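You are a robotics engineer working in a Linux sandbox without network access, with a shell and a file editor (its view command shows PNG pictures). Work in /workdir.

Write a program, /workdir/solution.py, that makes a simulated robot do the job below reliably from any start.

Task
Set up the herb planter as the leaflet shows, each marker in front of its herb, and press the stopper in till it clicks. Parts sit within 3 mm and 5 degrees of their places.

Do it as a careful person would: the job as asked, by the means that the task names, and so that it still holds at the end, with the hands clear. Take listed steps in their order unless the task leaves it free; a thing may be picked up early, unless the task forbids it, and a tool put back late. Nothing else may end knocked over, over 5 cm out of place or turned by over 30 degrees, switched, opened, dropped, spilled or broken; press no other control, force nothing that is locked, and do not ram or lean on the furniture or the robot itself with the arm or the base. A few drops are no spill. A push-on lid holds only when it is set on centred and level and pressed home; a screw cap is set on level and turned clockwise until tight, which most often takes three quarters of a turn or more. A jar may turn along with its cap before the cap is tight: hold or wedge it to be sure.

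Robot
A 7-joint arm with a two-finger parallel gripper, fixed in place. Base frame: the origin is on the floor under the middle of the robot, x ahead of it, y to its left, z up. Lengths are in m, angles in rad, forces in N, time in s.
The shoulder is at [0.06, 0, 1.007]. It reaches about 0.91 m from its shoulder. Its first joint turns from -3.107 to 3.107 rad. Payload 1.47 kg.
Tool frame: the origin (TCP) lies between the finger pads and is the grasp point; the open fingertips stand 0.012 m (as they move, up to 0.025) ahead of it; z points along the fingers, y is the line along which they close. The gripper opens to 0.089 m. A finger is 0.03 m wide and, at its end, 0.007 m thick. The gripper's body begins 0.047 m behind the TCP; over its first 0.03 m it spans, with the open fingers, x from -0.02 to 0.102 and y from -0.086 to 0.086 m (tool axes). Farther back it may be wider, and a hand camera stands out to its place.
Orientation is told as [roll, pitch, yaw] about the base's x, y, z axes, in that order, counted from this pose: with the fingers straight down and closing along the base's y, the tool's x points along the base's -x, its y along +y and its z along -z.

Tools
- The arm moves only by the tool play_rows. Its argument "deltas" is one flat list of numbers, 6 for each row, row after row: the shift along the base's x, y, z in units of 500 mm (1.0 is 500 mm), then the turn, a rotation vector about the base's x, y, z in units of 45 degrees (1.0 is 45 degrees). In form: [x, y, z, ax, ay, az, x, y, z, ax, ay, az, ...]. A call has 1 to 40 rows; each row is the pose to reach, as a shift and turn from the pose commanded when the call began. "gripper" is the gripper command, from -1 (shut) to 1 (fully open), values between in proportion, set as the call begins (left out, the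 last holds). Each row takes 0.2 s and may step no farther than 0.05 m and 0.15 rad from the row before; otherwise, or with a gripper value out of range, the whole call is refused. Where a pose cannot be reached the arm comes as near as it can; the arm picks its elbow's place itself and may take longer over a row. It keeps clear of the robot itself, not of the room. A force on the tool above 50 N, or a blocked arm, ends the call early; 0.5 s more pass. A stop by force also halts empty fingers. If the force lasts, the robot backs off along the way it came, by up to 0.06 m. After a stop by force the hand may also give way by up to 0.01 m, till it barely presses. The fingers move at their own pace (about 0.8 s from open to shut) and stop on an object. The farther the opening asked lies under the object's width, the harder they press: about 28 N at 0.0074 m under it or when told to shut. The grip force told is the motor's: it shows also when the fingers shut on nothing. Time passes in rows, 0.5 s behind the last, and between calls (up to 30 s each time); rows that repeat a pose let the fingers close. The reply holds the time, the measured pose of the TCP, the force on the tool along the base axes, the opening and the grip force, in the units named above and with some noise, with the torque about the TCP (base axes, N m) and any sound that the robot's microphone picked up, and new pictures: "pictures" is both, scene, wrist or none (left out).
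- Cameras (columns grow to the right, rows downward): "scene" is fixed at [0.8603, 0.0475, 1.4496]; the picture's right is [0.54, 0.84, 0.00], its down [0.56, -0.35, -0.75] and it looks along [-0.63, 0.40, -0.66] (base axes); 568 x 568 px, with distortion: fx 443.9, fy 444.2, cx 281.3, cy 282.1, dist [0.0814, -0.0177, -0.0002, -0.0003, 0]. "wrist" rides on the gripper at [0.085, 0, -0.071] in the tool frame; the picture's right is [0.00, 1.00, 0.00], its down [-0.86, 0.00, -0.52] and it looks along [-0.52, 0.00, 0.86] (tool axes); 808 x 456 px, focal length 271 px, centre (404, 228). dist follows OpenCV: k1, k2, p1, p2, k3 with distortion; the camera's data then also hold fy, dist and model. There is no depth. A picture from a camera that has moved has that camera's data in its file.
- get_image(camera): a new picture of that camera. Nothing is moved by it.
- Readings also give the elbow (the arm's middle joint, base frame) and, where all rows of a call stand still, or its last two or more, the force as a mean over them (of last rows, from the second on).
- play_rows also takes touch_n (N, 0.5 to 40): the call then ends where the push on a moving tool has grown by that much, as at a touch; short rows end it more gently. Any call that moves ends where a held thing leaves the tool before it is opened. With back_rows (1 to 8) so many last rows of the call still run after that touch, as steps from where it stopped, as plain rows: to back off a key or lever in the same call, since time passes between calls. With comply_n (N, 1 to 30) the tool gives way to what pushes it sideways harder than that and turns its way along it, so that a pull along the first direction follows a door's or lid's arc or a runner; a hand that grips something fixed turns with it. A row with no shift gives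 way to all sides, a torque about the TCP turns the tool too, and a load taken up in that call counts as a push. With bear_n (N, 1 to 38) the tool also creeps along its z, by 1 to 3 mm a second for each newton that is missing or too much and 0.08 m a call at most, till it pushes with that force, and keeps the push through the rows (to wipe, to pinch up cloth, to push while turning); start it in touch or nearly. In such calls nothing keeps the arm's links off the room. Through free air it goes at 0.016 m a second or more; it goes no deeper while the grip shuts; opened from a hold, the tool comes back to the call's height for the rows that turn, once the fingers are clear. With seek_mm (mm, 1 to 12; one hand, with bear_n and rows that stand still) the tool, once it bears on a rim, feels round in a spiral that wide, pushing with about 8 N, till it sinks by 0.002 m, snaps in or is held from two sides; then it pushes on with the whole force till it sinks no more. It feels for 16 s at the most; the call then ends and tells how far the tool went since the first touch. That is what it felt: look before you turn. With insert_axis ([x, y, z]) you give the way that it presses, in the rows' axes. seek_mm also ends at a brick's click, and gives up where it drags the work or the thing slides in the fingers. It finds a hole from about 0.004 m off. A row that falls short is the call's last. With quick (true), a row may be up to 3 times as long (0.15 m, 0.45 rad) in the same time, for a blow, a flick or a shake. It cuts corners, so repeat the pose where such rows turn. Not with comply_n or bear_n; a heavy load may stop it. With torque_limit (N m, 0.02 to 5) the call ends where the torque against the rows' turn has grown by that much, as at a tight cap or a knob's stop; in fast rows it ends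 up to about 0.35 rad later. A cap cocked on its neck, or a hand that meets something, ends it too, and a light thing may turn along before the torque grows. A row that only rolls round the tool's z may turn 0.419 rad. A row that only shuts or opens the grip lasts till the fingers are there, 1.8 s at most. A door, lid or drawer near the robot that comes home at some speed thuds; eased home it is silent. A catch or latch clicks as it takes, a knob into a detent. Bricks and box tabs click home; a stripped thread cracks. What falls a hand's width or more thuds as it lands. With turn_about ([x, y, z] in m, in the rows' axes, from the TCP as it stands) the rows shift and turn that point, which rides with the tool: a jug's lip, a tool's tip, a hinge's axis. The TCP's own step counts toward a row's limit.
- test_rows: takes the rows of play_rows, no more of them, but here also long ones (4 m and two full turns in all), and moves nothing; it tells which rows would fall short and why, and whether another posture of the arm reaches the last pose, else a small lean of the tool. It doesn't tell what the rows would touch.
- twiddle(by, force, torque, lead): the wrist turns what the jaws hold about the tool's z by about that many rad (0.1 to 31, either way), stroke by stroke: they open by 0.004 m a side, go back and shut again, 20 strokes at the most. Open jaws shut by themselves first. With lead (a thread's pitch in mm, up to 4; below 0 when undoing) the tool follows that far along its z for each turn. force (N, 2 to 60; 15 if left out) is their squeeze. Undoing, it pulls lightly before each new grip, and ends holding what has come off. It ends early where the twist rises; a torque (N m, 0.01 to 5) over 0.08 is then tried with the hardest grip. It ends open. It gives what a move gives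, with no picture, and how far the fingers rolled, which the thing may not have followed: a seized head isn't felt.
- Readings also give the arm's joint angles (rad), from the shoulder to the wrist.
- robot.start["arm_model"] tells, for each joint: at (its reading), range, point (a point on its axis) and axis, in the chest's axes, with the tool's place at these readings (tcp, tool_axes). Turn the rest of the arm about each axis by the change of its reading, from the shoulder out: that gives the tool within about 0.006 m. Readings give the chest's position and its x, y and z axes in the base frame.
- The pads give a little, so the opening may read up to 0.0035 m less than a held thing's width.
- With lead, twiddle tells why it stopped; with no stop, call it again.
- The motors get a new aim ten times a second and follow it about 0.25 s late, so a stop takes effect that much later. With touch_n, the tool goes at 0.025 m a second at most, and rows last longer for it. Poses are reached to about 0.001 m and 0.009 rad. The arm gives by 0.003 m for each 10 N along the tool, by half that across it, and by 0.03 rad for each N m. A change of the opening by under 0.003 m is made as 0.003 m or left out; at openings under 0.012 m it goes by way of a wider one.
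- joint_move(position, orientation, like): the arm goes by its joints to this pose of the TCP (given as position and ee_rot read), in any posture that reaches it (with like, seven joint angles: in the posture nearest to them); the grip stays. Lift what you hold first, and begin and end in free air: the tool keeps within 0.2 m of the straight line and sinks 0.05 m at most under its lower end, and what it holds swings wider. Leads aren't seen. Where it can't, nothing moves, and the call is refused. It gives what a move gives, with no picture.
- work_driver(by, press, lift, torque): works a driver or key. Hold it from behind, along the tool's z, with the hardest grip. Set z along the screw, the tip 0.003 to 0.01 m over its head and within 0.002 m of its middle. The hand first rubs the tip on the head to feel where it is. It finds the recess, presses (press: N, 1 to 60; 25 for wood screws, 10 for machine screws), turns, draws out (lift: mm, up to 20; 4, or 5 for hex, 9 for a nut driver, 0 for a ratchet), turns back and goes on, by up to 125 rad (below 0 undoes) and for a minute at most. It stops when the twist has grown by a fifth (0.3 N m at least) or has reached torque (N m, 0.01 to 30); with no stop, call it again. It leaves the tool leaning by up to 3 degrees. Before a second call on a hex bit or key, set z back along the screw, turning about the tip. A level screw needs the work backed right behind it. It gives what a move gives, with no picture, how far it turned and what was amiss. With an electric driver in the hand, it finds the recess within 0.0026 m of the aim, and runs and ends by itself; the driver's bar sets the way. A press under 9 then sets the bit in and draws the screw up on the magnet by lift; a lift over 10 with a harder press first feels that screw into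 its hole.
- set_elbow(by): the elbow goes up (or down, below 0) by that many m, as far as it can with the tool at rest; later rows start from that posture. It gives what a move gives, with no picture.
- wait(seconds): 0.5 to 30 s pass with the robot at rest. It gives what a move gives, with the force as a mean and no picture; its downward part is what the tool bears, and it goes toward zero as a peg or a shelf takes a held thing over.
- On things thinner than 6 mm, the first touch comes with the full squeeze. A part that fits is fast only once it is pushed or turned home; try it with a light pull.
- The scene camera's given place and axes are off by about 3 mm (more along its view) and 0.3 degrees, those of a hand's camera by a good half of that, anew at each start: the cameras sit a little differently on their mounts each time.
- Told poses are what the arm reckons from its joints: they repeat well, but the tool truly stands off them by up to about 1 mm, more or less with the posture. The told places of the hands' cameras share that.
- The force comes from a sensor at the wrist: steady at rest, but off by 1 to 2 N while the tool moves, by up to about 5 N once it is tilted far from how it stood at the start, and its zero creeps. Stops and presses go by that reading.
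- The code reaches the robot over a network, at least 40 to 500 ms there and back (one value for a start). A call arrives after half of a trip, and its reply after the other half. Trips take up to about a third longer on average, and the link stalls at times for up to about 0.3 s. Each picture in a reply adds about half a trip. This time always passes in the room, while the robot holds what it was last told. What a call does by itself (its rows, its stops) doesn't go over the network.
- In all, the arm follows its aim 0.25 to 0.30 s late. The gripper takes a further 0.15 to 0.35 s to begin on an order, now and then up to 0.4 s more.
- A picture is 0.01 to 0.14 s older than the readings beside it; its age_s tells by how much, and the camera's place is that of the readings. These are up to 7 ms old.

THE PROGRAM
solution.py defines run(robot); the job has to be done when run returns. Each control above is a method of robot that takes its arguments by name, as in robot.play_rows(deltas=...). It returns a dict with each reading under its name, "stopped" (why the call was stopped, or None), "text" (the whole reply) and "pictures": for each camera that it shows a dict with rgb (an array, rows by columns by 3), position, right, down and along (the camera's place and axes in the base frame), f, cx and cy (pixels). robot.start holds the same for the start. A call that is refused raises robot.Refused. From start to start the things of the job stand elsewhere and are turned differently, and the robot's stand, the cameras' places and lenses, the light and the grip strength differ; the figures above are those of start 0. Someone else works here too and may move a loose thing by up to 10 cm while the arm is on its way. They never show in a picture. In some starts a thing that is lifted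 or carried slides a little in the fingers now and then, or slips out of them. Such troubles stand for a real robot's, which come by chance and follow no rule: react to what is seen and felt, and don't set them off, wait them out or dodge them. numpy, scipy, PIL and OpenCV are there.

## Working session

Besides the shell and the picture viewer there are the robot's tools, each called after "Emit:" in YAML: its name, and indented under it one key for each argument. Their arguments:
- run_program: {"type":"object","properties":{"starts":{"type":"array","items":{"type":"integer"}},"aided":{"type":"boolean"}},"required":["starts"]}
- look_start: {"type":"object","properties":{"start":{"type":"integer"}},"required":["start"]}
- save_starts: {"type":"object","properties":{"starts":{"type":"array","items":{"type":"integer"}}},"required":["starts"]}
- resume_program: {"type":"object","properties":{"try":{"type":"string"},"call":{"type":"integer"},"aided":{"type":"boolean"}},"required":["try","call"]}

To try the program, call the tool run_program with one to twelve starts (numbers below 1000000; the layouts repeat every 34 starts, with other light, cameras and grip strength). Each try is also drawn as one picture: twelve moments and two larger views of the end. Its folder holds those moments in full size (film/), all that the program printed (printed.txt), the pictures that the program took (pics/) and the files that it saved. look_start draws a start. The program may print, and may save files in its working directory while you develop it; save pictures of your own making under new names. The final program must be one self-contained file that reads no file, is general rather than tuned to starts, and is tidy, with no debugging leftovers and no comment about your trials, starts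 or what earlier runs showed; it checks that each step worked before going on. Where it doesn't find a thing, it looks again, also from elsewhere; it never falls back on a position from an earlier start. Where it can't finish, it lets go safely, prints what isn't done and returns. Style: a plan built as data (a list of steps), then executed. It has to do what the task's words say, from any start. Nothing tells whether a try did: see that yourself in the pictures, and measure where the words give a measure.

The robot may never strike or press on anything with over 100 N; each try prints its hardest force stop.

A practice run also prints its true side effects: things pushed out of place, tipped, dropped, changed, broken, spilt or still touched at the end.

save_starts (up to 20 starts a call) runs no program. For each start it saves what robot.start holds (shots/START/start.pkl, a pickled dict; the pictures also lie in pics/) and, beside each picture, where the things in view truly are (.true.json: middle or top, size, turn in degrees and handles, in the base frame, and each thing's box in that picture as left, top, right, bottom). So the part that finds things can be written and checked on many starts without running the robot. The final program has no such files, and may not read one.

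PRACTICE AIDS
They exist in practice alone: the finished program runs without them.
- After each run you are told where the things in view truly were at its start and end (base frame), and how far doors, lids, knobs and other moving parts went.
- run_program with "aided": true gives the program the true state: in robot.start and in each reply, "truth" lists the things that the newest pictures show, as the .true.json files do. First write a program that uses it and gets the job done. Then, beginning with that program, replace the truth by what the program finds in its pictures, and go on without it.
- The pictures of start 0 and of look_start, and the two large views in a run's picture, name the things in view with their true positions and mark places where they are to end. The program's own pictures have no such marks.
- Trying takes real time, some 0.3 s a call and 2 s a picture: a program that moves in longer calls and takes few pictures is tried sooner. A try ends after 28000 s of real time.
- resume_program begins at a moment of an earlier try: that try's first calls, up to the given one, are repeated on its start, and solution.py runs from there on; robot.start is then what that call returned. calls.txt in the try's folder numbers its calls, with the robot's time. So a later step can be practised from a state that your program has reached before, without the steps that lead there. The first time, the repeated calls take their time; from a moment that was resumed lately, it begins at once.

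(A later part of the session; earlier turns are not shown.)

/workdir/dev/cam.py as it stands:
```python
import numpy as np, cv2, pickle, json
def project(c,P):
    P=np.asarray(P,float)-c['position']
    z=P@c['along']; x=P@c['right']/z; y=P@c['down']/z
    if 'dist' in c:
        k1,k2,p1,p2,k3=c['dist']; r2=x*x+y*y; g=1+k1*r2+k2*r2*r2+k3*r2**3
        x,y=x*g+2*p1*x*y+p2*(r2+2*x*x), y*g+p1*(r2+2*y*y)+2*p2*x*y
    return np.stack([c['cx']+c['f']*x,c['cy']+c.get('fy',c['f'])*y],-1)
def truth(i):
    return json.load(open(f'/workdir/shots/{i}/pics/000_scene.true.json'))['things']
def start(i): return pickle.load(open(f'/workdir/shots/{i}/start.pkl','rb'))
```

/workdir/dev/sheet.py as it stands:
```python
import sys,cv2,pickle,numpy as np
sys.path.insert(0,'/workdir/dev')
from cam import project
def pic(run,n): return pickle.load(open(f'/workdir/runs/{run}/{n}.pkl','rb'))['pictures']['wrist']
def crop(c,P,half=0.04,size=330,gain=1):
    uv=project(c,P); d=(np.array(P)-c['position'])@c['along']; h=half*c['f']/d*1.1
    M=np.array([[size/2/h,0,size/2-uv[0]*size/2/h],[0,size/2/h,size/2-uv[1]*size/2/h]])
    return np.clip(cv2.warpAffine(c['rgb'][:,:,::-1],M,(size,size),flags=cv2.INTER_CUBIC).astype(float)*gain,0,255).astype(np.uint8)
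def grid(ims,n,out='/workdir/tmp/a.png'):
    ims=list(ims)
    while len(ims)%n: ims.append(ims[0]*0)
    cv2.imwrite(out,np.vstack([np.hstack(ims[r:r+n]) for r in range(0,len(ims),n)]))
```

Emit:
run_program:
  starts: [37,50,60,61,64,65,66]
  aided: true

```text
start 37: the program ran to its end; ended at 12 s after 8 calls; force stops 0; side effects: none; picture: runs/012_start37/film.png
truly, at the start (base frame, m): green herb planter middle [0.474, -0.379, 0.772], turned -83.0 degrees; water level float middle [0.428, -0.553, 0.784], turned -122.0 degrees; planter deck middle [0.298, -0.343, 0.757], turned -92.0 degrees; planting cup middle [0.576, -0.191, 0.766], turned 93.0 degrees; rosemary seedling middle [0.511, -0.06, 0.791], turned 68.0 degrees; rosemary marker middle [0.462, -0.654, 0.762], turned -1.0 degrees; planting cup middle [0.691, -0.181, 0.766], turned 128.0 degrees; purple basil seedling middle [0.414, -0.143, 0.791], turned -134.0 degrees; basil marker middle [0.33, -0.652, 0.762], turned -1.0 degrees; planting cup middle [0.639, 0.021, 0.766], turned -20.0 degrees; golden thyme seedling middle [0.403, -0.056, 0.791], turned -147.0 degrees; thyme marker middle [0.396, -0.653, 0.762], turned -1.0 degrees; filler neck middle [0.359, -0.582, 0.752], turned -140.0 degrees; filler stopper middle [0.586, -0.604, 0.749], turned -75.0 degrees; butter portion middle [0.47, 0.155, 0.751], turned -10.0 degrees; stock carton middle [0.34, 0.16, 0.751], turned 5.0 degrees
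truly, at the end (base frame, m): green herb planter middle [0.474, -0.379, 0.772], turned -83.0 degrees; water level float middle [0.428, -0.553, 0.784], turned -122.0 degrees; planter deck middle [0.298, -0.343, 0.757], turned -92.0 degrees; planting cup middle [0.576, -0.191, 0.766], turned 93.0 degrees; rosemary seedling middle [0.511, -0.06, 0.791], turned 68.0 degrees; planting cup middle [0.691, -0.181, 0.766], turned 128.0 degrees; purple basil seedling middle [0.414, -0.143, 0.791], turned -134.0 degrees; planting cup middle [0.639, 0.021, 0.766], turned -20.0 degrees; golden thyme seedling middle [0.403, -0.056, 0.791], turned -147.0 degrees; filler neck middle [0.359, -0.582, 0.752], turned -140.0 degrees; filler stopper middle [0.586, -0.604, 0.749], turned -75.0 degrees; butter portion middle [0.47, 0.155, 0.751], turned -10.0 degrees; stock carton middle [0.34, 0.16, 0.751], turned 5.0 degrees
jgo [-1.61  0.14  0.    1.6   0.    1.4   1.57] [-1.55  0.14 -0.08  1.6   0.01  1.4   1.57] [-0.0006 -0.0002  0.0002] 5.3
[-0.632  0.173  0.653  1.604 -0.103  1.398  1.648]

start 50: the program ran to its end; ended at 14 s after 8 calls; force stops 0; side effects: none; picture: runs/012_start50/film.png
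truly, at the start (base frame, m): green herb planter middle [0.51, -0.356, 0.772], turned 41.0 degrees; water level float middle [0.237, -0.373, 0.784], turned -129.0 degrees; planter deck middle [0.362, -0.241, 0.757], turned -124.0 degrees; planting cup middle [0.62, 0.038, 0.766], turned -22.0 degrees; rosemary seedling middle [0.754, -0.021, 0.791], turned 91.0 degrees; rosemary marker middle [0.224, -0.499, 0.762], turned -56.0 degrees; planting cup middle [0.693, -0.122, 0.766], turned 125.0 degrees; purple basil seedling middle [0.816, -0.315, 0.791], turned -135.0 degrees; basil marker middle [0.15, -0.39, 0.762], turned -56.0 degrees; planting cup middle [0.862, -0.205, 0.766], turned -42.0 degrees; golden thyme seedling middle [0.467, -0.078, 0.791], turned 168.0 degrees; thyme marker middle [0.187, -0.445, 0.762], turned -56.0 degrees; filler neck middle [0.182, -0.602, 0.752], turned -73.0 degrees; filler stopper middle [0.37, -0.507, 0.749], turned -149.0 degrees
truly, at the end (base frame, m): green herb planter middle [0.51, -0.356, 0.772], turned 41.0 degrees; water level float middle [0.237, -0.373, 0.784], turned -129.0 degrees; planter deck middle [0.362, -0.241, 0.757], turned -124.0 degrees; planting cup middle [0.62, 0.038, 0.766], turned -22.0 degrees; rosemary seedling middle [0.754, -0.021, 0.791], turned 91.0 degrees; rosemary marker middle [0.224, -0.499, 0.762], turned -56.0 degrees; planting cup middle [0.693, -0.122, 0.766], turned 125.0 degrees; purple basil seedling middle [0.816, -0.315, 0.791], turned -135.0 degrees; basil marker middle [0.15, -0.39, 0.762], turned -56.0 degrees; planting cup middle [0.862, -0.205, 0.766], turned -42.0 degrees; golden thyme seedling middle [0.467, -0.078, 0.791], turned 168.0 degrees; thyme marker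 middle [0.187, -0.445, 0.762], turned -56.0 degrees; filler neck middle [0.182, -0.602, 0.752], turned -73.0 degrees; filler stopper middle [0.37, -0.507, 0.749], turned -149.0 degrees; stock carton middle [0.778, 0.156, 0.751], turned -40.0 degrees; butter portion middle [0.866, 0.06, 0.751], turned -55.0 degrees
jgo [-1.54  0.14  0.    1.6  -0.    1.4   1.57] [-1.55  0.14  0.02  1.61 -0.    1.4   1.58] [0.0016 0.0007 0.0002] 2.9
[-0.627  0.19   0.73   1.597 -0.12   1.403  1.655]

start 60: the program ran to its end; ended at 12 s after 8 calls; force stops 0; side effects: none; picture: runs/012_start60/film.png
truly, at the start (base frame, m): green herb planter middle [0.523, 0.092, 0.772], turned -90.0 degrees; water level float middle [0.26, -0.029, 0.784], turned -66.0 degrees; planter deck middle [0.377, 0.117, 0.757], turned -94.0 degrees; planting cup middle [0.33, 0.401, 0.766], turned 157.0 degrees; rosemary seedling middle [0.613, 0.447, 0.791], turned -158.0 degrees; rosemary marker middle [0.458, -0.146, 0.762], turned 0.0 degrees; planting cup middle [0.43, 0.48, 0.766], turned -77.0 degrees; purple basil seedling middle [0.455, 0.358, 0.791], turned -104.0 degrees; basil marker middle [0.326, -0.147, 0.762], turned 0.0 degrees; planting cup middle [0.611, 0.326, 0.766], turned 57.0 degrees; golden thyme seedling middle [0.347, 0.486, 0.791], turned 55.0 degrees; thyme marker middle [0.392, -0.147, 0.762], turned 0.0 degrees; filler neck middle [0.579, -0.23, 0.752], turned -77.0 degrees; filler stopper middle [0.374, -0.053, 0.749], turned -88.0 degrees; marker holder middle [0.392, -0.147, 0.749], turned -90.0 degrees
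truly, at the end (base frame, m): green herb planter middle [0.523, 0.092, 0.772], turned -90.0 degrees; water level float middle [0.26, -0.029, 0.784], turned -66.0 degrees; planter deck middle [0.377, 0.117, 0.757], turned -94.0 degrees; planting cup middle [0.33, 0.401, 0.766], turned 157.0 degrees; rosemary seedling middle [0.613, 0.447, 0.791], turned -158.0 degrees; rosemary marker middle [0.458, -0.146, 0.762], turned 0.0 degrees; planting cup middle [0.43, 0.48, 0.766], turned -77.0 degrees; purple basil seedling middle [0.455, 0.358, 0.791], turned -104.0 degrees; basil marker middle [0.326, -0.147, 0.762], turned 0.0 degrees; planting cup middle [0.611, 0.326, 0.766], turned 57.0 degrees; golden thyme seedling middle [0.347, 0.486, 0.791], turned 55.0 degrees; thyme marker middle [0.392, -0.147, 0.762], turned 0.0 degrees; filler neck middle [0.579, -0.23, 0.752], turned -77.0 degrees; filler stopper middle [0.374, -0.053, 0.749], turned -88.0 degrees; stock carton middle [0.34, 0.66, 0.751], turned 5.0 degrees; butter portion middle [0.47, 0.655, 0.751], turned -10.0 degrees
jgo [-0.68  0.14  0.    1.6   0.    1.4   1.57] [-0.55  0.14 -0.14  1.6   0.02  1.4   1.56] [-0.0006 -0.0003  0.0001] 5.3
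[ 0.255  0.182  0.71   1.6   -0.112  1.401  1.649]

start 61: the program ran to its end; ended at 13 s after 8 calls; force stops 0; side effects: none; picture: runs/012_start61/film.png
truly, at the start (base frame, m): green herb planter middle [0.528, 0.01, 0.772], turned -110.0 degrees; water level float middle [0.275, -0.177, 0.784], turned -65.0 degrees; planter deck middle [0.316, -0.006, 0.757], turned -96.0 degrees; planting cup middle [0.687, 0.297, 0.766], turned 106.0 degrees; rosemary seedling middle [0.409, 0.271, 0.791], turned -125.0 degrees; rosemary marker middle [0.434, -0.254, 0.762], turned 20.0 degrees; planting cup middle [0.372, 0.195, 0.766], turned 0.0 degrees; purple basil seedling middle [0.483, 0.221, 0.791], turned -137.0 degrees; basil marker middle [0.31, -0.299, 0.762], turned 20.0 degrees; planting cup middle [0.289, 0.259, 0.766], turned -77.0 degrees; golden thyme seedling middle [0.487, 0.424, 0.791], turned -3.0 degrees; thyme marker middle [0.372, -0.277, 0.762], turned 20.0 degrees; filler neck middle [0.675, -0.121, 0.752], turned 51.0 degrees; filler stopper middle [0.526, -0.229, 0.749], turned -71.0 degrees
truly, at the end (base frame, m): green herb planter middle [0.528, 0.01, 0.772], turned -110.0 degrees; water level float middle [0.275, -0.177, 0.784], turned -65.0 degrees; planter deck middle [0.316, -0.006, 0.757], turned -96.0 degrees; planting cup middle [0.687, 0.297, 0.766], turned 106.0 degrees; rosemary seedling middle [0.409, 0.271, 0.791], turned -125.0 degrees; rosemary marker middle [0.434, -0.254, 0.762], turned 20.0 degrees; planting cup middle [0.372, 0.195, 0.766], turned 0.0 degrees; purple basil seedling middle [0.483, 0.221, 0.791], turned -137.0 degrees; basil marker middle [0.31, -0.299, 0.762],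 turned 20.0 degrees; planting cup middle [0.289, 0.259, 0.766], turned -77.0 degrees; golden thyme seedling middle [0.487, 0.424, 0.791], turned -3.0 degrees; thyme marker middle [0.372, -0.277, 0.762], turned 20.0 degrees; filler neck middle [0.675, -0.121, 0.752], turned 51.0 degrees; filler stopper middle [0.526, -0.229, 0.749], turned -71.0 degrees; butter portion middle [0.47, 0.555, 0.751], turned -10.0 degrees; stock carton middle [0.34, 0.56, 0.751], turned 5.0 degrees
jgo [-0.85  0.14  0.    1.6  -0.    1.4   1.57] [-0.8   0.14 -0.06  1.6   0.01  1.4   1.56] [-0.0001 -0.0002 -0.0001] 5.8
[ 0.059  0.188  0.737  1.599 -0.12   1.405  1.658]

start 64: the program ran to its end; ended at 14 s after 8 calls; force stops 0; side effects: none; picture: runs/012_start64/film.png
truly, at the start (base frame, m): green herb planter middle [0.673, 0.272, 0.772], turned 135.0 degrees; water level float middle [0.607, -0.036, 0.784], turned -67.0 degrees; planter deck middle [0.507, 0.121, 0.757], turned -40.0 degrees; planting cup middle [0.311, 0.247, 0.766], turned 78.0 degrees; rosemary seedling middle [0.449, 0.466, 0.791], turned 85.0 degrees; rosemary marker middle [0.805, -0.083, 0.762], turned 12.0 degrees; planting cup middle [0.362, 0.582, 0.766], turned 149.0 degrees; purple basil seedling middle [0.372, 0.325, 0.791], turned -84.0 degrees; basil marker middle [0.676, -0.111, 0.762], turned 12.0 degrees; planting cup middle [0.34, 0.428, 0.766], turned 117.0 degrees; golden thyme seedling middle [0.26, 0.305, 0.791], turned -52.0 degrees; thyme marker middle [0.741, -0.097, 0.762], turned 12.0 degrees; filler neck middle [0.675, 0.003, 0.752], turned 1.0 degrees; filler stopper middle [0.814, 0.061, 0.749], turned -31.0 degrees; marker holder middle [0.741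, -0.097, 0.749], turned -78.0 degrees
truly, at the end (base frame, m): green herb planter middle [0.673, 0.272, 0.772], turned 135.0 degrees; planter deck middle [0.507, 0.121, 0.757], turned -40.0 degrees; planting cup middle [0.311, 0.247, 0.766], turned 78.0 degrees; rosemary seedling middle [0.449, 0.466, 0.791], turned 85.0 degrees; planting cup middle [0.362, 0.582, 0.766], turned 149.0 degrees; purple basil seedling middle [0.372, 0.325, 0.791], turned -84.0 degrees; planting cup middle [0.34, 0.428, 0.766], turned 117.0 degrees; golden thyme seedling middle [0.26, 0.305, 0.791], turned -52.0 degrees; filler neck middle [0.675, 0.003, 0.752], turned 1.0 degrees; filler stopper middle [0.814, 0.061, 0.749], turned -31.0 degrees; butter portion middle [0.223, 0.583, 0.751], turned 35.0 degrees; stock carton middle [0.127, 0.495, 0.751], turned 50.0 degrees; brown mailer right inner wall middle [0.086, 0.61, 0.741], turned to 0.0 degrees (shut 90.0, open 0.0); brown mailer right wall top middle [0.062, 0.635, 0.741], turned to 0.0 degrees (shut 90.0, open 0.0); brown mailer right outer wall middle [0.037, 0.659, 0.741], turned to 0.0 degrees (shut 90.0, open 0.0)
truly, parts that move: brown mailer right inner wall turns from 90 (shut) to 0 (open) degrees: 0 at the start, 0 to 0 on the way, 0 at the end; brown mailer right wall top turns from 90 (shut) to 0 (open) degrees: 0 at the start, 0 to 0 on the way, 0 at the end; brown mailer right outer wall turns from 90 (shut) to 0 (open) degrees: 0 at the start, 0 to 0 on the way, 0 at the end
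jgo [-0.46  0.14  0.    1.6   0.    1.4   1.57] [-0.38  0.14 -0.08  1.6   0.01  1.4   1.57] [-0.0003  0.     -0.0001] 5.8
[ 0.447  0.188  0.75   1.599 -0.131  1.408  1.667]

start 65: the program ran to its end; ended at 13 s after 8 calls; force stops 0; side effects: none; picture: runs/012_start65/film.png
truly, at the start (base frame, m): green herb planter middle [0.585, 0.17, 0.772], turned -90.0 degrees; water level float middle [0.477, -0.042, 0.784], turned -77.0 degrees; planter deck middle [0.422, 0.139, 0.757], turned 79.0 degrees; planting cup middle [0.386, 0.471, 0.766], turned -70.0 degrees; rosemary seedling middle [0.589, 0.392, 0.791], turned -36.0 degrees; rosemary marker middle [0.549, -0.099, 0.762], turned 12.0 degrees; planting cup middle [0.712, 0.223, 0.766], turned -153.0 degrees; purple basil seedling middle [0.692, 0.123, 0.791], turned 28.0 degrees; basil marker middle [0.42, -0.125, 0.762], turned 12.0 degrees; planting cup middle [0.527, 0.565, 0.766], turned -43.0 degrees; golden thyme seedling middle [0.399, 0.344, 0.791], turned 33.0 degrees; thyme marker middle [0.485, -0.112, 0.762], turned 12.0 degrees; filler neck middle [0.698, -0.109, 0.752], turned -114.0 degrees; filler stopper middle [0.717, -0.023, 0.749], turned -61.0 degrees; marker holder middle [0.485, -0.112, 0.749], turned -78.0 degrees
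truly, at the end (base frame, m): green herb planter middle [0.585, 0.17, 0.772], turned -90.0 degrees; water level float middle [0.477, -0.042, 0.784], turned -77.0 degrees; planter deck middle [0.422, 0.139, 0.757], turned 79.0 degrees; planting cup middle [0.386, 0.471, 0.766], turned -70.0 degrees; rosemary seedling middle [0.589, 0.392, 0.791], turned -36.0 degrees; rosemary marker middle [0.549, -0.099, 0.762], turned 12.0 degrees; planting cup middle [0.712, 0.223, 0.766], turned -153.0 degrees; purple basil seedling middle [0.692, 0.123, 0.791], turned 28.0 degrees; basil marker middle [0.42, -0.125, 0.762], turned 12.0 degrees; planting cup middle [0.527, 0.565, 0.766], turned -43.0 degrees; golden thyme seedling middle [0.399, 0.344, 0.791], turned 33.0 degrees; thyme marker middle [0.485, -0.112, 0.762], turned 12.0 degrees; stock carton middle [0.44, 0.71, 0.751], turned 5.0 degrees
jgo [-0.56  0.14  0.    1.6   0.    1.4   1.57] [-0.54  0.14 -0.03  1.6   0.    1.4   1.57] [ 0.0005 -0.0002 -0.0002] 2.3
[ 0.386  0.173  0.691  1.609 -0.105  1.396  1.644]

start 66: the program ran to its end; ended at 13 s after 8 calls; force stops 0; side effects: none; picture: runs/012_start66/film.png
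truly, at the start (base frame, m): green herb planter middle [0.511, -0.021, 0.772], turned -88.0 degrees; water level float middle [0.332, -0.208, 0.784], turned -87.0 degrees; planter deck middle [0.37, -0.01, 0.757], turned -88.0 degrees; planting cup middle [0.4, 0.259, 0.766], turned 65.0 degrees; rosemary seedling middle [0.526, 0.183, 0.791], turned -51.0 degrees; rosemary marker middle [0.532, -0.259, 0.762], turned 9.0 degrees; planting cup middle [0.53, 0.294, 0.766], turned 8.0 degrees; purple basil seedling middle [0.391, 0.361, 0.791], turned -12.0 degrees; basil marker middle [0.401, -0.28, 0.762], turned 9.0 degrees; planting cup middle [0.644, 0.023, 0.766], turned -80.0 degrees; golden thyme seedling middle [0.614, 0.248, 0.791], turned 126.0 degrees; thyme marker middle [0.466, -0.27, 0.762], turned 9.0 degrees; filler neck middle [0.654, -0.123, 0.752], turned 71.0 degrees; filler stopper middle [0.543, -0.196, 0.749], turned -89.0 degrees; marker holder middle [0.466, -0.27, 0.749], turned -81.0 degrees
truly, at the end (base frame, m): green herb planter middle [0.511, -0.021, 0.772], turned -88.0 degrees; water level float middle [0.332, -0.208, 0.784], turned -87.0 degrees; planter deck middle [0.37, -0.01, 0.757], turned -88.0 degrees; planting cup middle [0.4, 0.259, 0.766], turned 65.0 degrees; rosemary seedling middle [0.526, 0.183, 0.791], turned -51.0 degrees; rosemary marker middle [0.532, -0.259, 0.762], turned 9.0 degrees; planting cup middle [0.53, 0.294, 0.766], turned 8.0 degrees; purple basil seedling middle [0.391, 0.361, 0.791], turned -12.0 degrees; basil marker middle [0.401, -0.28, 0.762], turned 9.0 degrees; planting cup middle [0.644, 0.023, 0.766], turned -80.0 degrees; golden thyme seedling middle [0.614, 0.248, 0.791], turned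 126.0 degrees; thyme marker middle [0.466, -0.27, 0.762], turned 9.0 degrees; filler neck middle [0.654, -0.123, 0.752], turned 71.0 degrees; filler stopper middle [0.543, -0.196, 0.749], turned -89.0 degrees; butter portion middle [0.52, 0.555, 0.751], turned -10.0 degrees; stock carton middle [0.39, 0.56, 0.751], turned 5.0 degrees
jgo [-0.92  0.14  0.    1.6   0.    1.4   1.57] [-0.9   0.14 -0.02  1.6   0.    1.4   1.57] [-0.0002 -0.0004 -0.0003] 2.0
[-0.005  0.19   0.737  1.597 -0.126  1.407  1.665]
```

```bash
cd /workdir; cat > dev/data.py <<'E'
import sys,glob,pickle,json,numpy as np,cv2
sys.path.insert(0,'/workdir/dev')
from cam import *
def survey_sets():
    o={}
    for d in sorted(glob.glob('/workdir/runs/01[12]_start*')):
        n=int(d.split('start')[-1]); s=pickle.load(open(d+'/start.pkl','rb'))
        o[n]=dict(start=s,views=[pickle.load(open(d+'/s%d.pkl'%k,'rb'))['pictures']['wrist'] for k in range(4)],truth=s['truth'])
    return o
E
cat > tmp/col.py <<'E'
from data import *
from sheet import grid
def feat(rgb):
    L=np.log(cv2.GaussianBlur(rgb.astype(np.float32),(0,0),0.8)+6)
    a=L[...,0]-L[...,1]; b=L[...,2]-L[...,1]; l=L.mean(2)
    m=(b-a>0.22)&(b>0.03)&(a<-0.05)&(l>3)
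    t=np.array([np.median(a[m]),np.median(b[m]),np.median(l[m])])
    return np.stack([a,b,l],-1)-t,t
S={}
def add(k,F,c,P):
    uv=project(c,P); ok=(uv[:,0]>2)&(uv[:,0]<F.shape[1]-3)&(uv[:,1]>2)&(uv[:,1]<(F.shape[0]-3 if 'dist' in c else 270))&((np.array(P)-c['position'])@c['along']>0.05)
    if ok.all(): S.setdefault(k,[]).append(np.median(F[np.round(uv[:,1]).astype(int),np.round(uv[:,0]).astype(int)],0))
sets=[([start(i)['pictures'][k] for k in('scene','wrist')],truth(i)) for i in range(34)]+[(v['views'],v['truth']) for v in survey_sets().values()]
tt=[]
ang=np.arange(8)*np.pi/4; ring=np.c_[np.cos(ang),np.sin(ang),0*ang]
for views,T in sets:
    for c in views:
        F,t=feat(c['rgb']); tt.append(t)
        for th in T:
            p=np.array(th['centre']); p[2]=.74; n=th['name']; y=np.radians(th['yaw']); R=np.array([[np.cos(y),-np.sin(y),0],[np.sin(y),np.cos(y),0],[0,0,1]])
            z=lambda h:np.array([0,0,h])
            if 'planter' in n and 'green' in n:
                for q in ([.05,0,.04],[-.08,0,.04],[0,.05,.04],[0,-.05,.04]): add('planter',F,c,[p+R@q])
            if 'deck' in n:
                for q in ([.085,0,.013],[-.06,-.025,.013]): add('deck',F,c,[p+R@q])
            if 'cup' in n: add('cuprim',F,c,p+z(.052)+ring*.024); add('cupin',F,c,[p+z(.052)]); add('cupmid',F,c,[p+z(.02)])
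            if 'seed' in n: add('plug',F,c,[p+z(.02),p+z(.03)]); add(n[:12],F,c,p+z(.08)+ring*.005)
            if 'neck' in n: add('neck',F,c,p+z(.025)+ring*.013); add('neckin',F,c,[p+z(.025)])
            if 'stopper' in n: add('stopper',F,c,p+z(.019)+ring*.007); add('near stopper',F,c,p+ring*.04)
            if 'float' in n: add('float',F,c,p+z(.02)+ring*.007); add('stem',F,c,[p+z(h) for h in(.05,.06,.07,.08)])
            if 'marker' in n and 'holder' not in n:
                add(n[:5]+' mk',F,c,[p+z(.036)+R@[x,0,0] for x in(-.012,0,.012)])
                if 'thyme' in n: add('holder',F,c,[p+z(.018)+R@[x,yy,0] for x in(-.033,.033) for yy in(-.012,0,.012)])
tt=np.array(tt); print('table',np.round(np.percentile(tt,[0,10,50,90,100],axis=0).T,2).tolist())
for k,v in S.items():
    q=np.percentile(np.array(v),[7,25,50,75,93],axis=0).T
    print('%-13s %3d'%(k,len(v)),' | '.join(' '.join('%5.2f'%x for x in r) for r in q))
v=survey_sets()
grid([cv2.resize(c['rgb'][:,:,::-1],None,fx=.5,fy=.5,interpolation=cv2.INTER_AREA) for n in (50,65,66) for c in v[n]['views']],4)
E
PYTHONPATH=$PYTHONPATH:dev python3 tmp/col.py
```

```text
table [[-0.28, -0.22, -0.18, -0.15, -0.12], [0.04, 0.08, 0.11, 0.16, 0.33], [3.75, 4.31, 4.6, 4.81, 4.97]]
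planter       273 -0.02 -0.01  0.00  0.02  0.07 | -0.41 -0.25 -0.23 -0.22 -0.20 | -0.25  0.01  0.14  0.25  0.53
float          76  0.15  0.18  0.19  0.21  0.26 | -0.28 -0.16 -0.15 -0.14 -0.11 | -0.05  0.19  0.34  0.53  0.76
stem           68  0.18  0.50  0.88  1.10  1.19 | -0.44 -0.24 -0.14 -0.08 -0.02 | -0.73 -0.53 -0.34 -0.14  0.08
deck          167  0.16  0.17  0.17  0.18  0.20 | -0.32 -0.16 -0.16 -0.15 -0.14 |  0.45  0.55  0.63  0.76  1.05
cuprim        171  0.07  0.10  0.12  0.14  0.18 | -0.13 -0.10 -0.08 -0.06 -0.04 | -1.05 -0.90 -0.77 -0.61 -0.28
cupin         186  0.08  0.12  0.15  0.18  0.24 | -0.20 -0.13 -0.10 -0.07 -0.03 | -2.50 -2.25 -2.00 -1.80 -1.36
cupmid        199  0.06  0.10  0.14  0.16  0.20 | -0.15 -0.11 -0.09 -0.06 -0.03 | -2.15 -1.47 -1.20 -0.96 -0.68
plug          210  0.26  0.32  0.34  0.36  0.40 | -0.45 -0.31 -0.29 -0.26 -0.23 | -1.27 -1.13 -1.02 -0.87 -0.55
rosemary see   61 -0.10 -0.06 -0.04 -0.02  0.04 | -0.49 -0.42 -0.36 -0.23 -0.15 | -1.12 -0.92 -0.73 -0.57 -0.27
rosem mk       61 -0.19 -0.14 -0.09 -0.00  0.26 | -0.15  0.07  0.24  0.31  0.33 | -0.87 -0.59 -0.40 -0.22 -0.00
purple basil   62  0.29  0.46  0.55  0.61  0.64 | -0.05  0.11  0.19  0.23  0.28 | -1.29 -1.19 -1.06 -0.90 -0.60
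basil mk       62  0.33  0.42  0.53  0.57  0.60 | -0.12  0.14  0.31  0.39  0.43 | -0.67 -0.43 -0.29 -0.10  0.04
golden thyme   66  0.04  0.06  0.08  0.10  0.13 | -0.89 -0.74 -0.59 -0.41 -0.27 | -0.97 -0.78 -0.55 -0.32 -0.05
thyme mk       63  0.27  0.34  0.35  0.37  0.40 | -1.27 -1.16 -1.06 -0.85 -0.53 | -0.86 -0.32 -0.15  0.01  0.30
holder         62  0.37  0.38  0.39  0.40  0.42 | -0.71 -0.54 -0.53 -0.49 -0.48 | -0.53 -0.34 -0.19 -0.01  0.25
neck           57  0.06  0.09  0.11  0.12  0.14 | -0.25 -0.08 -0.07 -0.06 -0.04 | -0.48 -0.31 -0.15  0.05  0.25
neckin         57  0.06  0.08  0.10  0.12  0.16 | -0.21 -0.09 -0.08 -0.06 -0.03 | -1.59 -1.21 -0.91 -0.64 -0.25
stopper        60  0.59  0.71  0.75  0.77  0.80 | -1.10 -0.94 -0.85 -0.75 -0.48 | -0.42 -0.32 -0.21 -0.06  0.22
near stopper   59 -0.00  0.00  0.01  0.02  0.09 | -0.25 -0.13 -0.02 -0.01 -0.00 | -0.29 -0.21 -0.10  0.10  0.28
```

View /workdir/tmp/a.png

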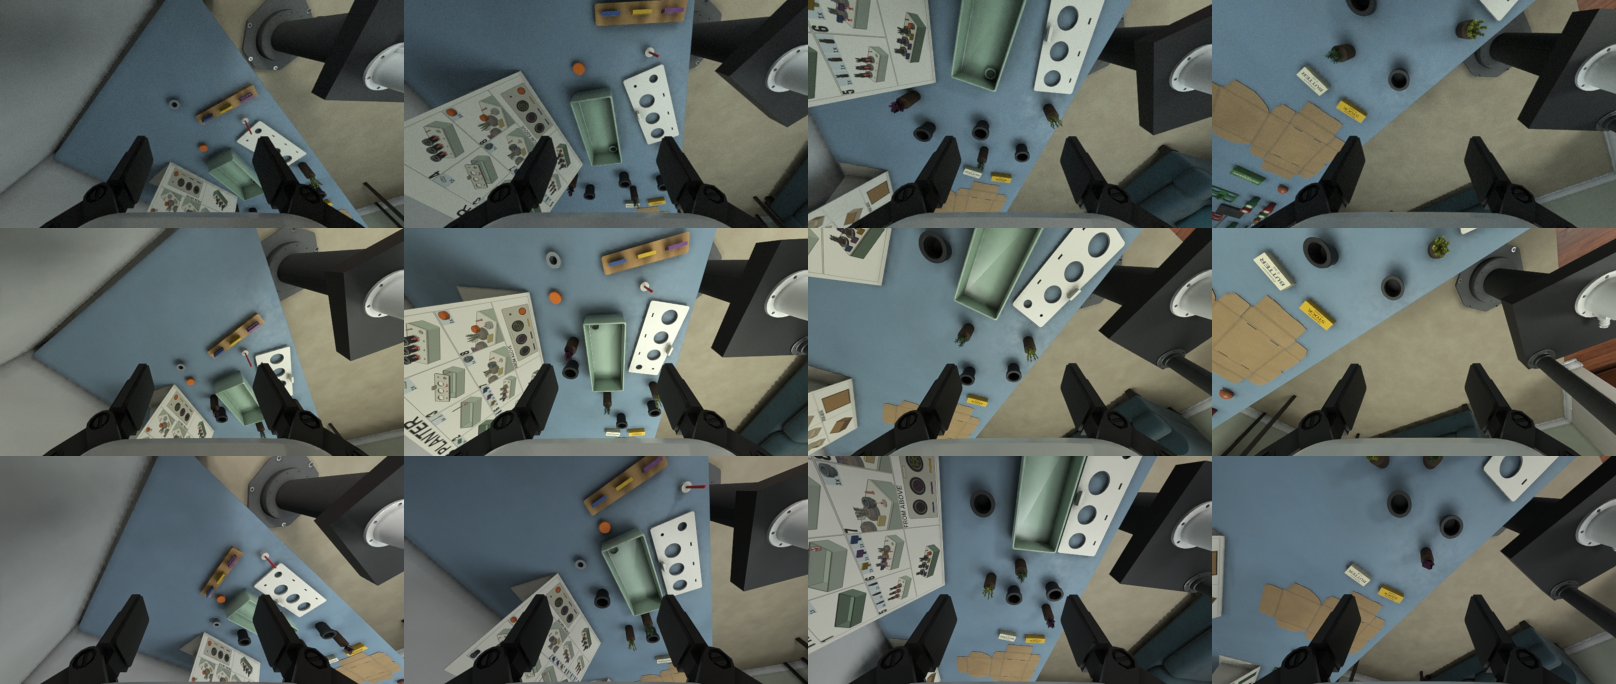

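```bash
cd /workdir; cat > tmp/col2.py <<'E'
from data import *
from sheet import grid
def feat(rgb):
    L=np.log(cv2.GaussianBlur(rgb.astype(np.float32),(0,0),1.2)+6)
    a=L[...,0]-L[...,1]; b=L[...,2]-L[...,1]; l=L.mean(2)
    return np.stack([a,b,l],-1)
o=[]
for i in range(34):
    T=truth(i); row=[]
    for k in('scene','wrist'):
        c=start(i)['pictures'][k]; F=feat(c['rgb']); a,b,l=F[...,0],F[...,1],F[...,2]
        m=(b-a>0.22)&(b>0.03)&(a<-0.05)&(l>3)
        row.append('%s %.2f'%(np.round(np.median(F[m],0),2),m.mean()))
        if np.median(b[m])>0.2: o.append(cv2.resize(c['rgb'][:,:,::-1],(400,300)))
    print(i,row)
grid(o[:8],4)
E
PYTHONPATH=$PYTHONPATH:dev python3 tmp/col2.py
```

```text
0 ['[-0.14  0.09  4.17] 0.10', '[-0.15  0.1   4.32] 0.13']
1 ['[-0.16  0.09  4.54] 0.31', '[-0.19  0.3   3.91] 0.00']
2 ['[-0.19  0.15  4.74] 0.35', '[-0.18  0.13  4.51] 0.24']
3 ['[-0.19  0.11  4.48] 0.41', '[-0.21  0.15  4.84] 0.45']
4 ['[-0.18  0.1   4.72] 0.30', '[-0.2   0.12  4.79] 0.31']
5 ['[-0.19  0.14  4.66] 0.38', '[-0.17  0.14  4.7 ] 0.44']
6 ['[-0.19  0.1   4.64] 0.28', '[-0.16  0.09  4.5 ] 0.31']
7 ['[-0.16  0.09  4.64] 0.42', '[-0.13  0.13  4.52] 0.21']
8 ['[-0.18  0.12  4.41] 0.32', '[-0.21  0.11  4.61] 0.45']
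9 ['[-0.18  0.09  4.44] 0.31', '[-0.19  0.1   4.55] 0.28']
10 ['[-0.18  0.1   4.56] 0.43', '[-0.17  0.08  4.33] 0.46']
11 ['[-0.17  0.11  4.37] 0.24', '[-0.17  0.11  4.8 ] 0.35']
12 ['[-0.17  0.08  4.49] 0.31', '[-0.15  0.09  4.9 ] 0.31']
13 ['[-0.16  0.11  4.61] 0.27', '[-0.14  0.1   4.58] 0.36']
14 ['[-0.17  0.11  4.6 ] 0.27', '[-0.12  0.1   4.83] 0.01']
15 ['[-0.18  0.12  4.67] 0.42', '[-0.18  0.1   4.81] 0.32']
16 ['[-0.23  0.12  4.68] 0.41', '[-0.18  0.12  4.41] 0.42']
17 ['[-0.17  0.09  4.67] 0.37', '[-0.18  0.08  4.71] 0.43']
18 ['[-0.24  0.16  4.31] 0.41', '[-0.22  0.12  4.46] 0.48']
19 ['[-0.25  0.14  4.54] 0.32', '[-0.18  0.12  4.88] 0.35']
20 ['[-0.21  0.15  4.7 ] 0.25', '[-0.22  0.18  4.82] 0.38']
21 ['[-0.15  0.1   4.55] 0.27', '[-0.17  0.18  4.63] 0.40']
22 ['[-0.19  0.12  4.47] 0.38', '[-0.19  0.11  4.48] 0.32']
23 ['[-0.15  0.27  4.31] 0.00', '[-0.14  0.27  4.2 ] 0.00']
24 ['[-0.14  0.08  4.72] 0.04', '[-0.2   0.13  4.62] 0.33']
25 ['[-0.19  0.13  4.8 ] 0.35', '[-0.19  0.14  4.81] 0.50']
26 ['[-0.14  0.09  4.48] 0.10', '[-0.15  0.31  4.02] 0.00']
27 ['[-0.21  0.23  4.15] 0.00', '[-0.18  0.24  4.09] 0.00']
28 ['[-0.16  0.11  4.9 ] 0.38', '[-0.16  0.09  4.65] 0.24']
29 ['[-0.16  0.1   4.43] 0.21', '[-0.18  0.11  4.58] 0.34']
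30 ['[-0.15  0.14  4.3 ] 0.34', '[-0.17  0.16  4.72] 0.40']
31 ['[-0.28  0.14  4.56] 0.40', '[-0.25  0.13  4.47] 0.43']
32 ['[-0.15  0.1   4.54] 0.36', '[-0.16  0.08  4.5 ] 0.37']
33 ['[-0.2   0.14  4.73] 0.31', '[-0.23  0.18  4.6 ] 0.43']
```

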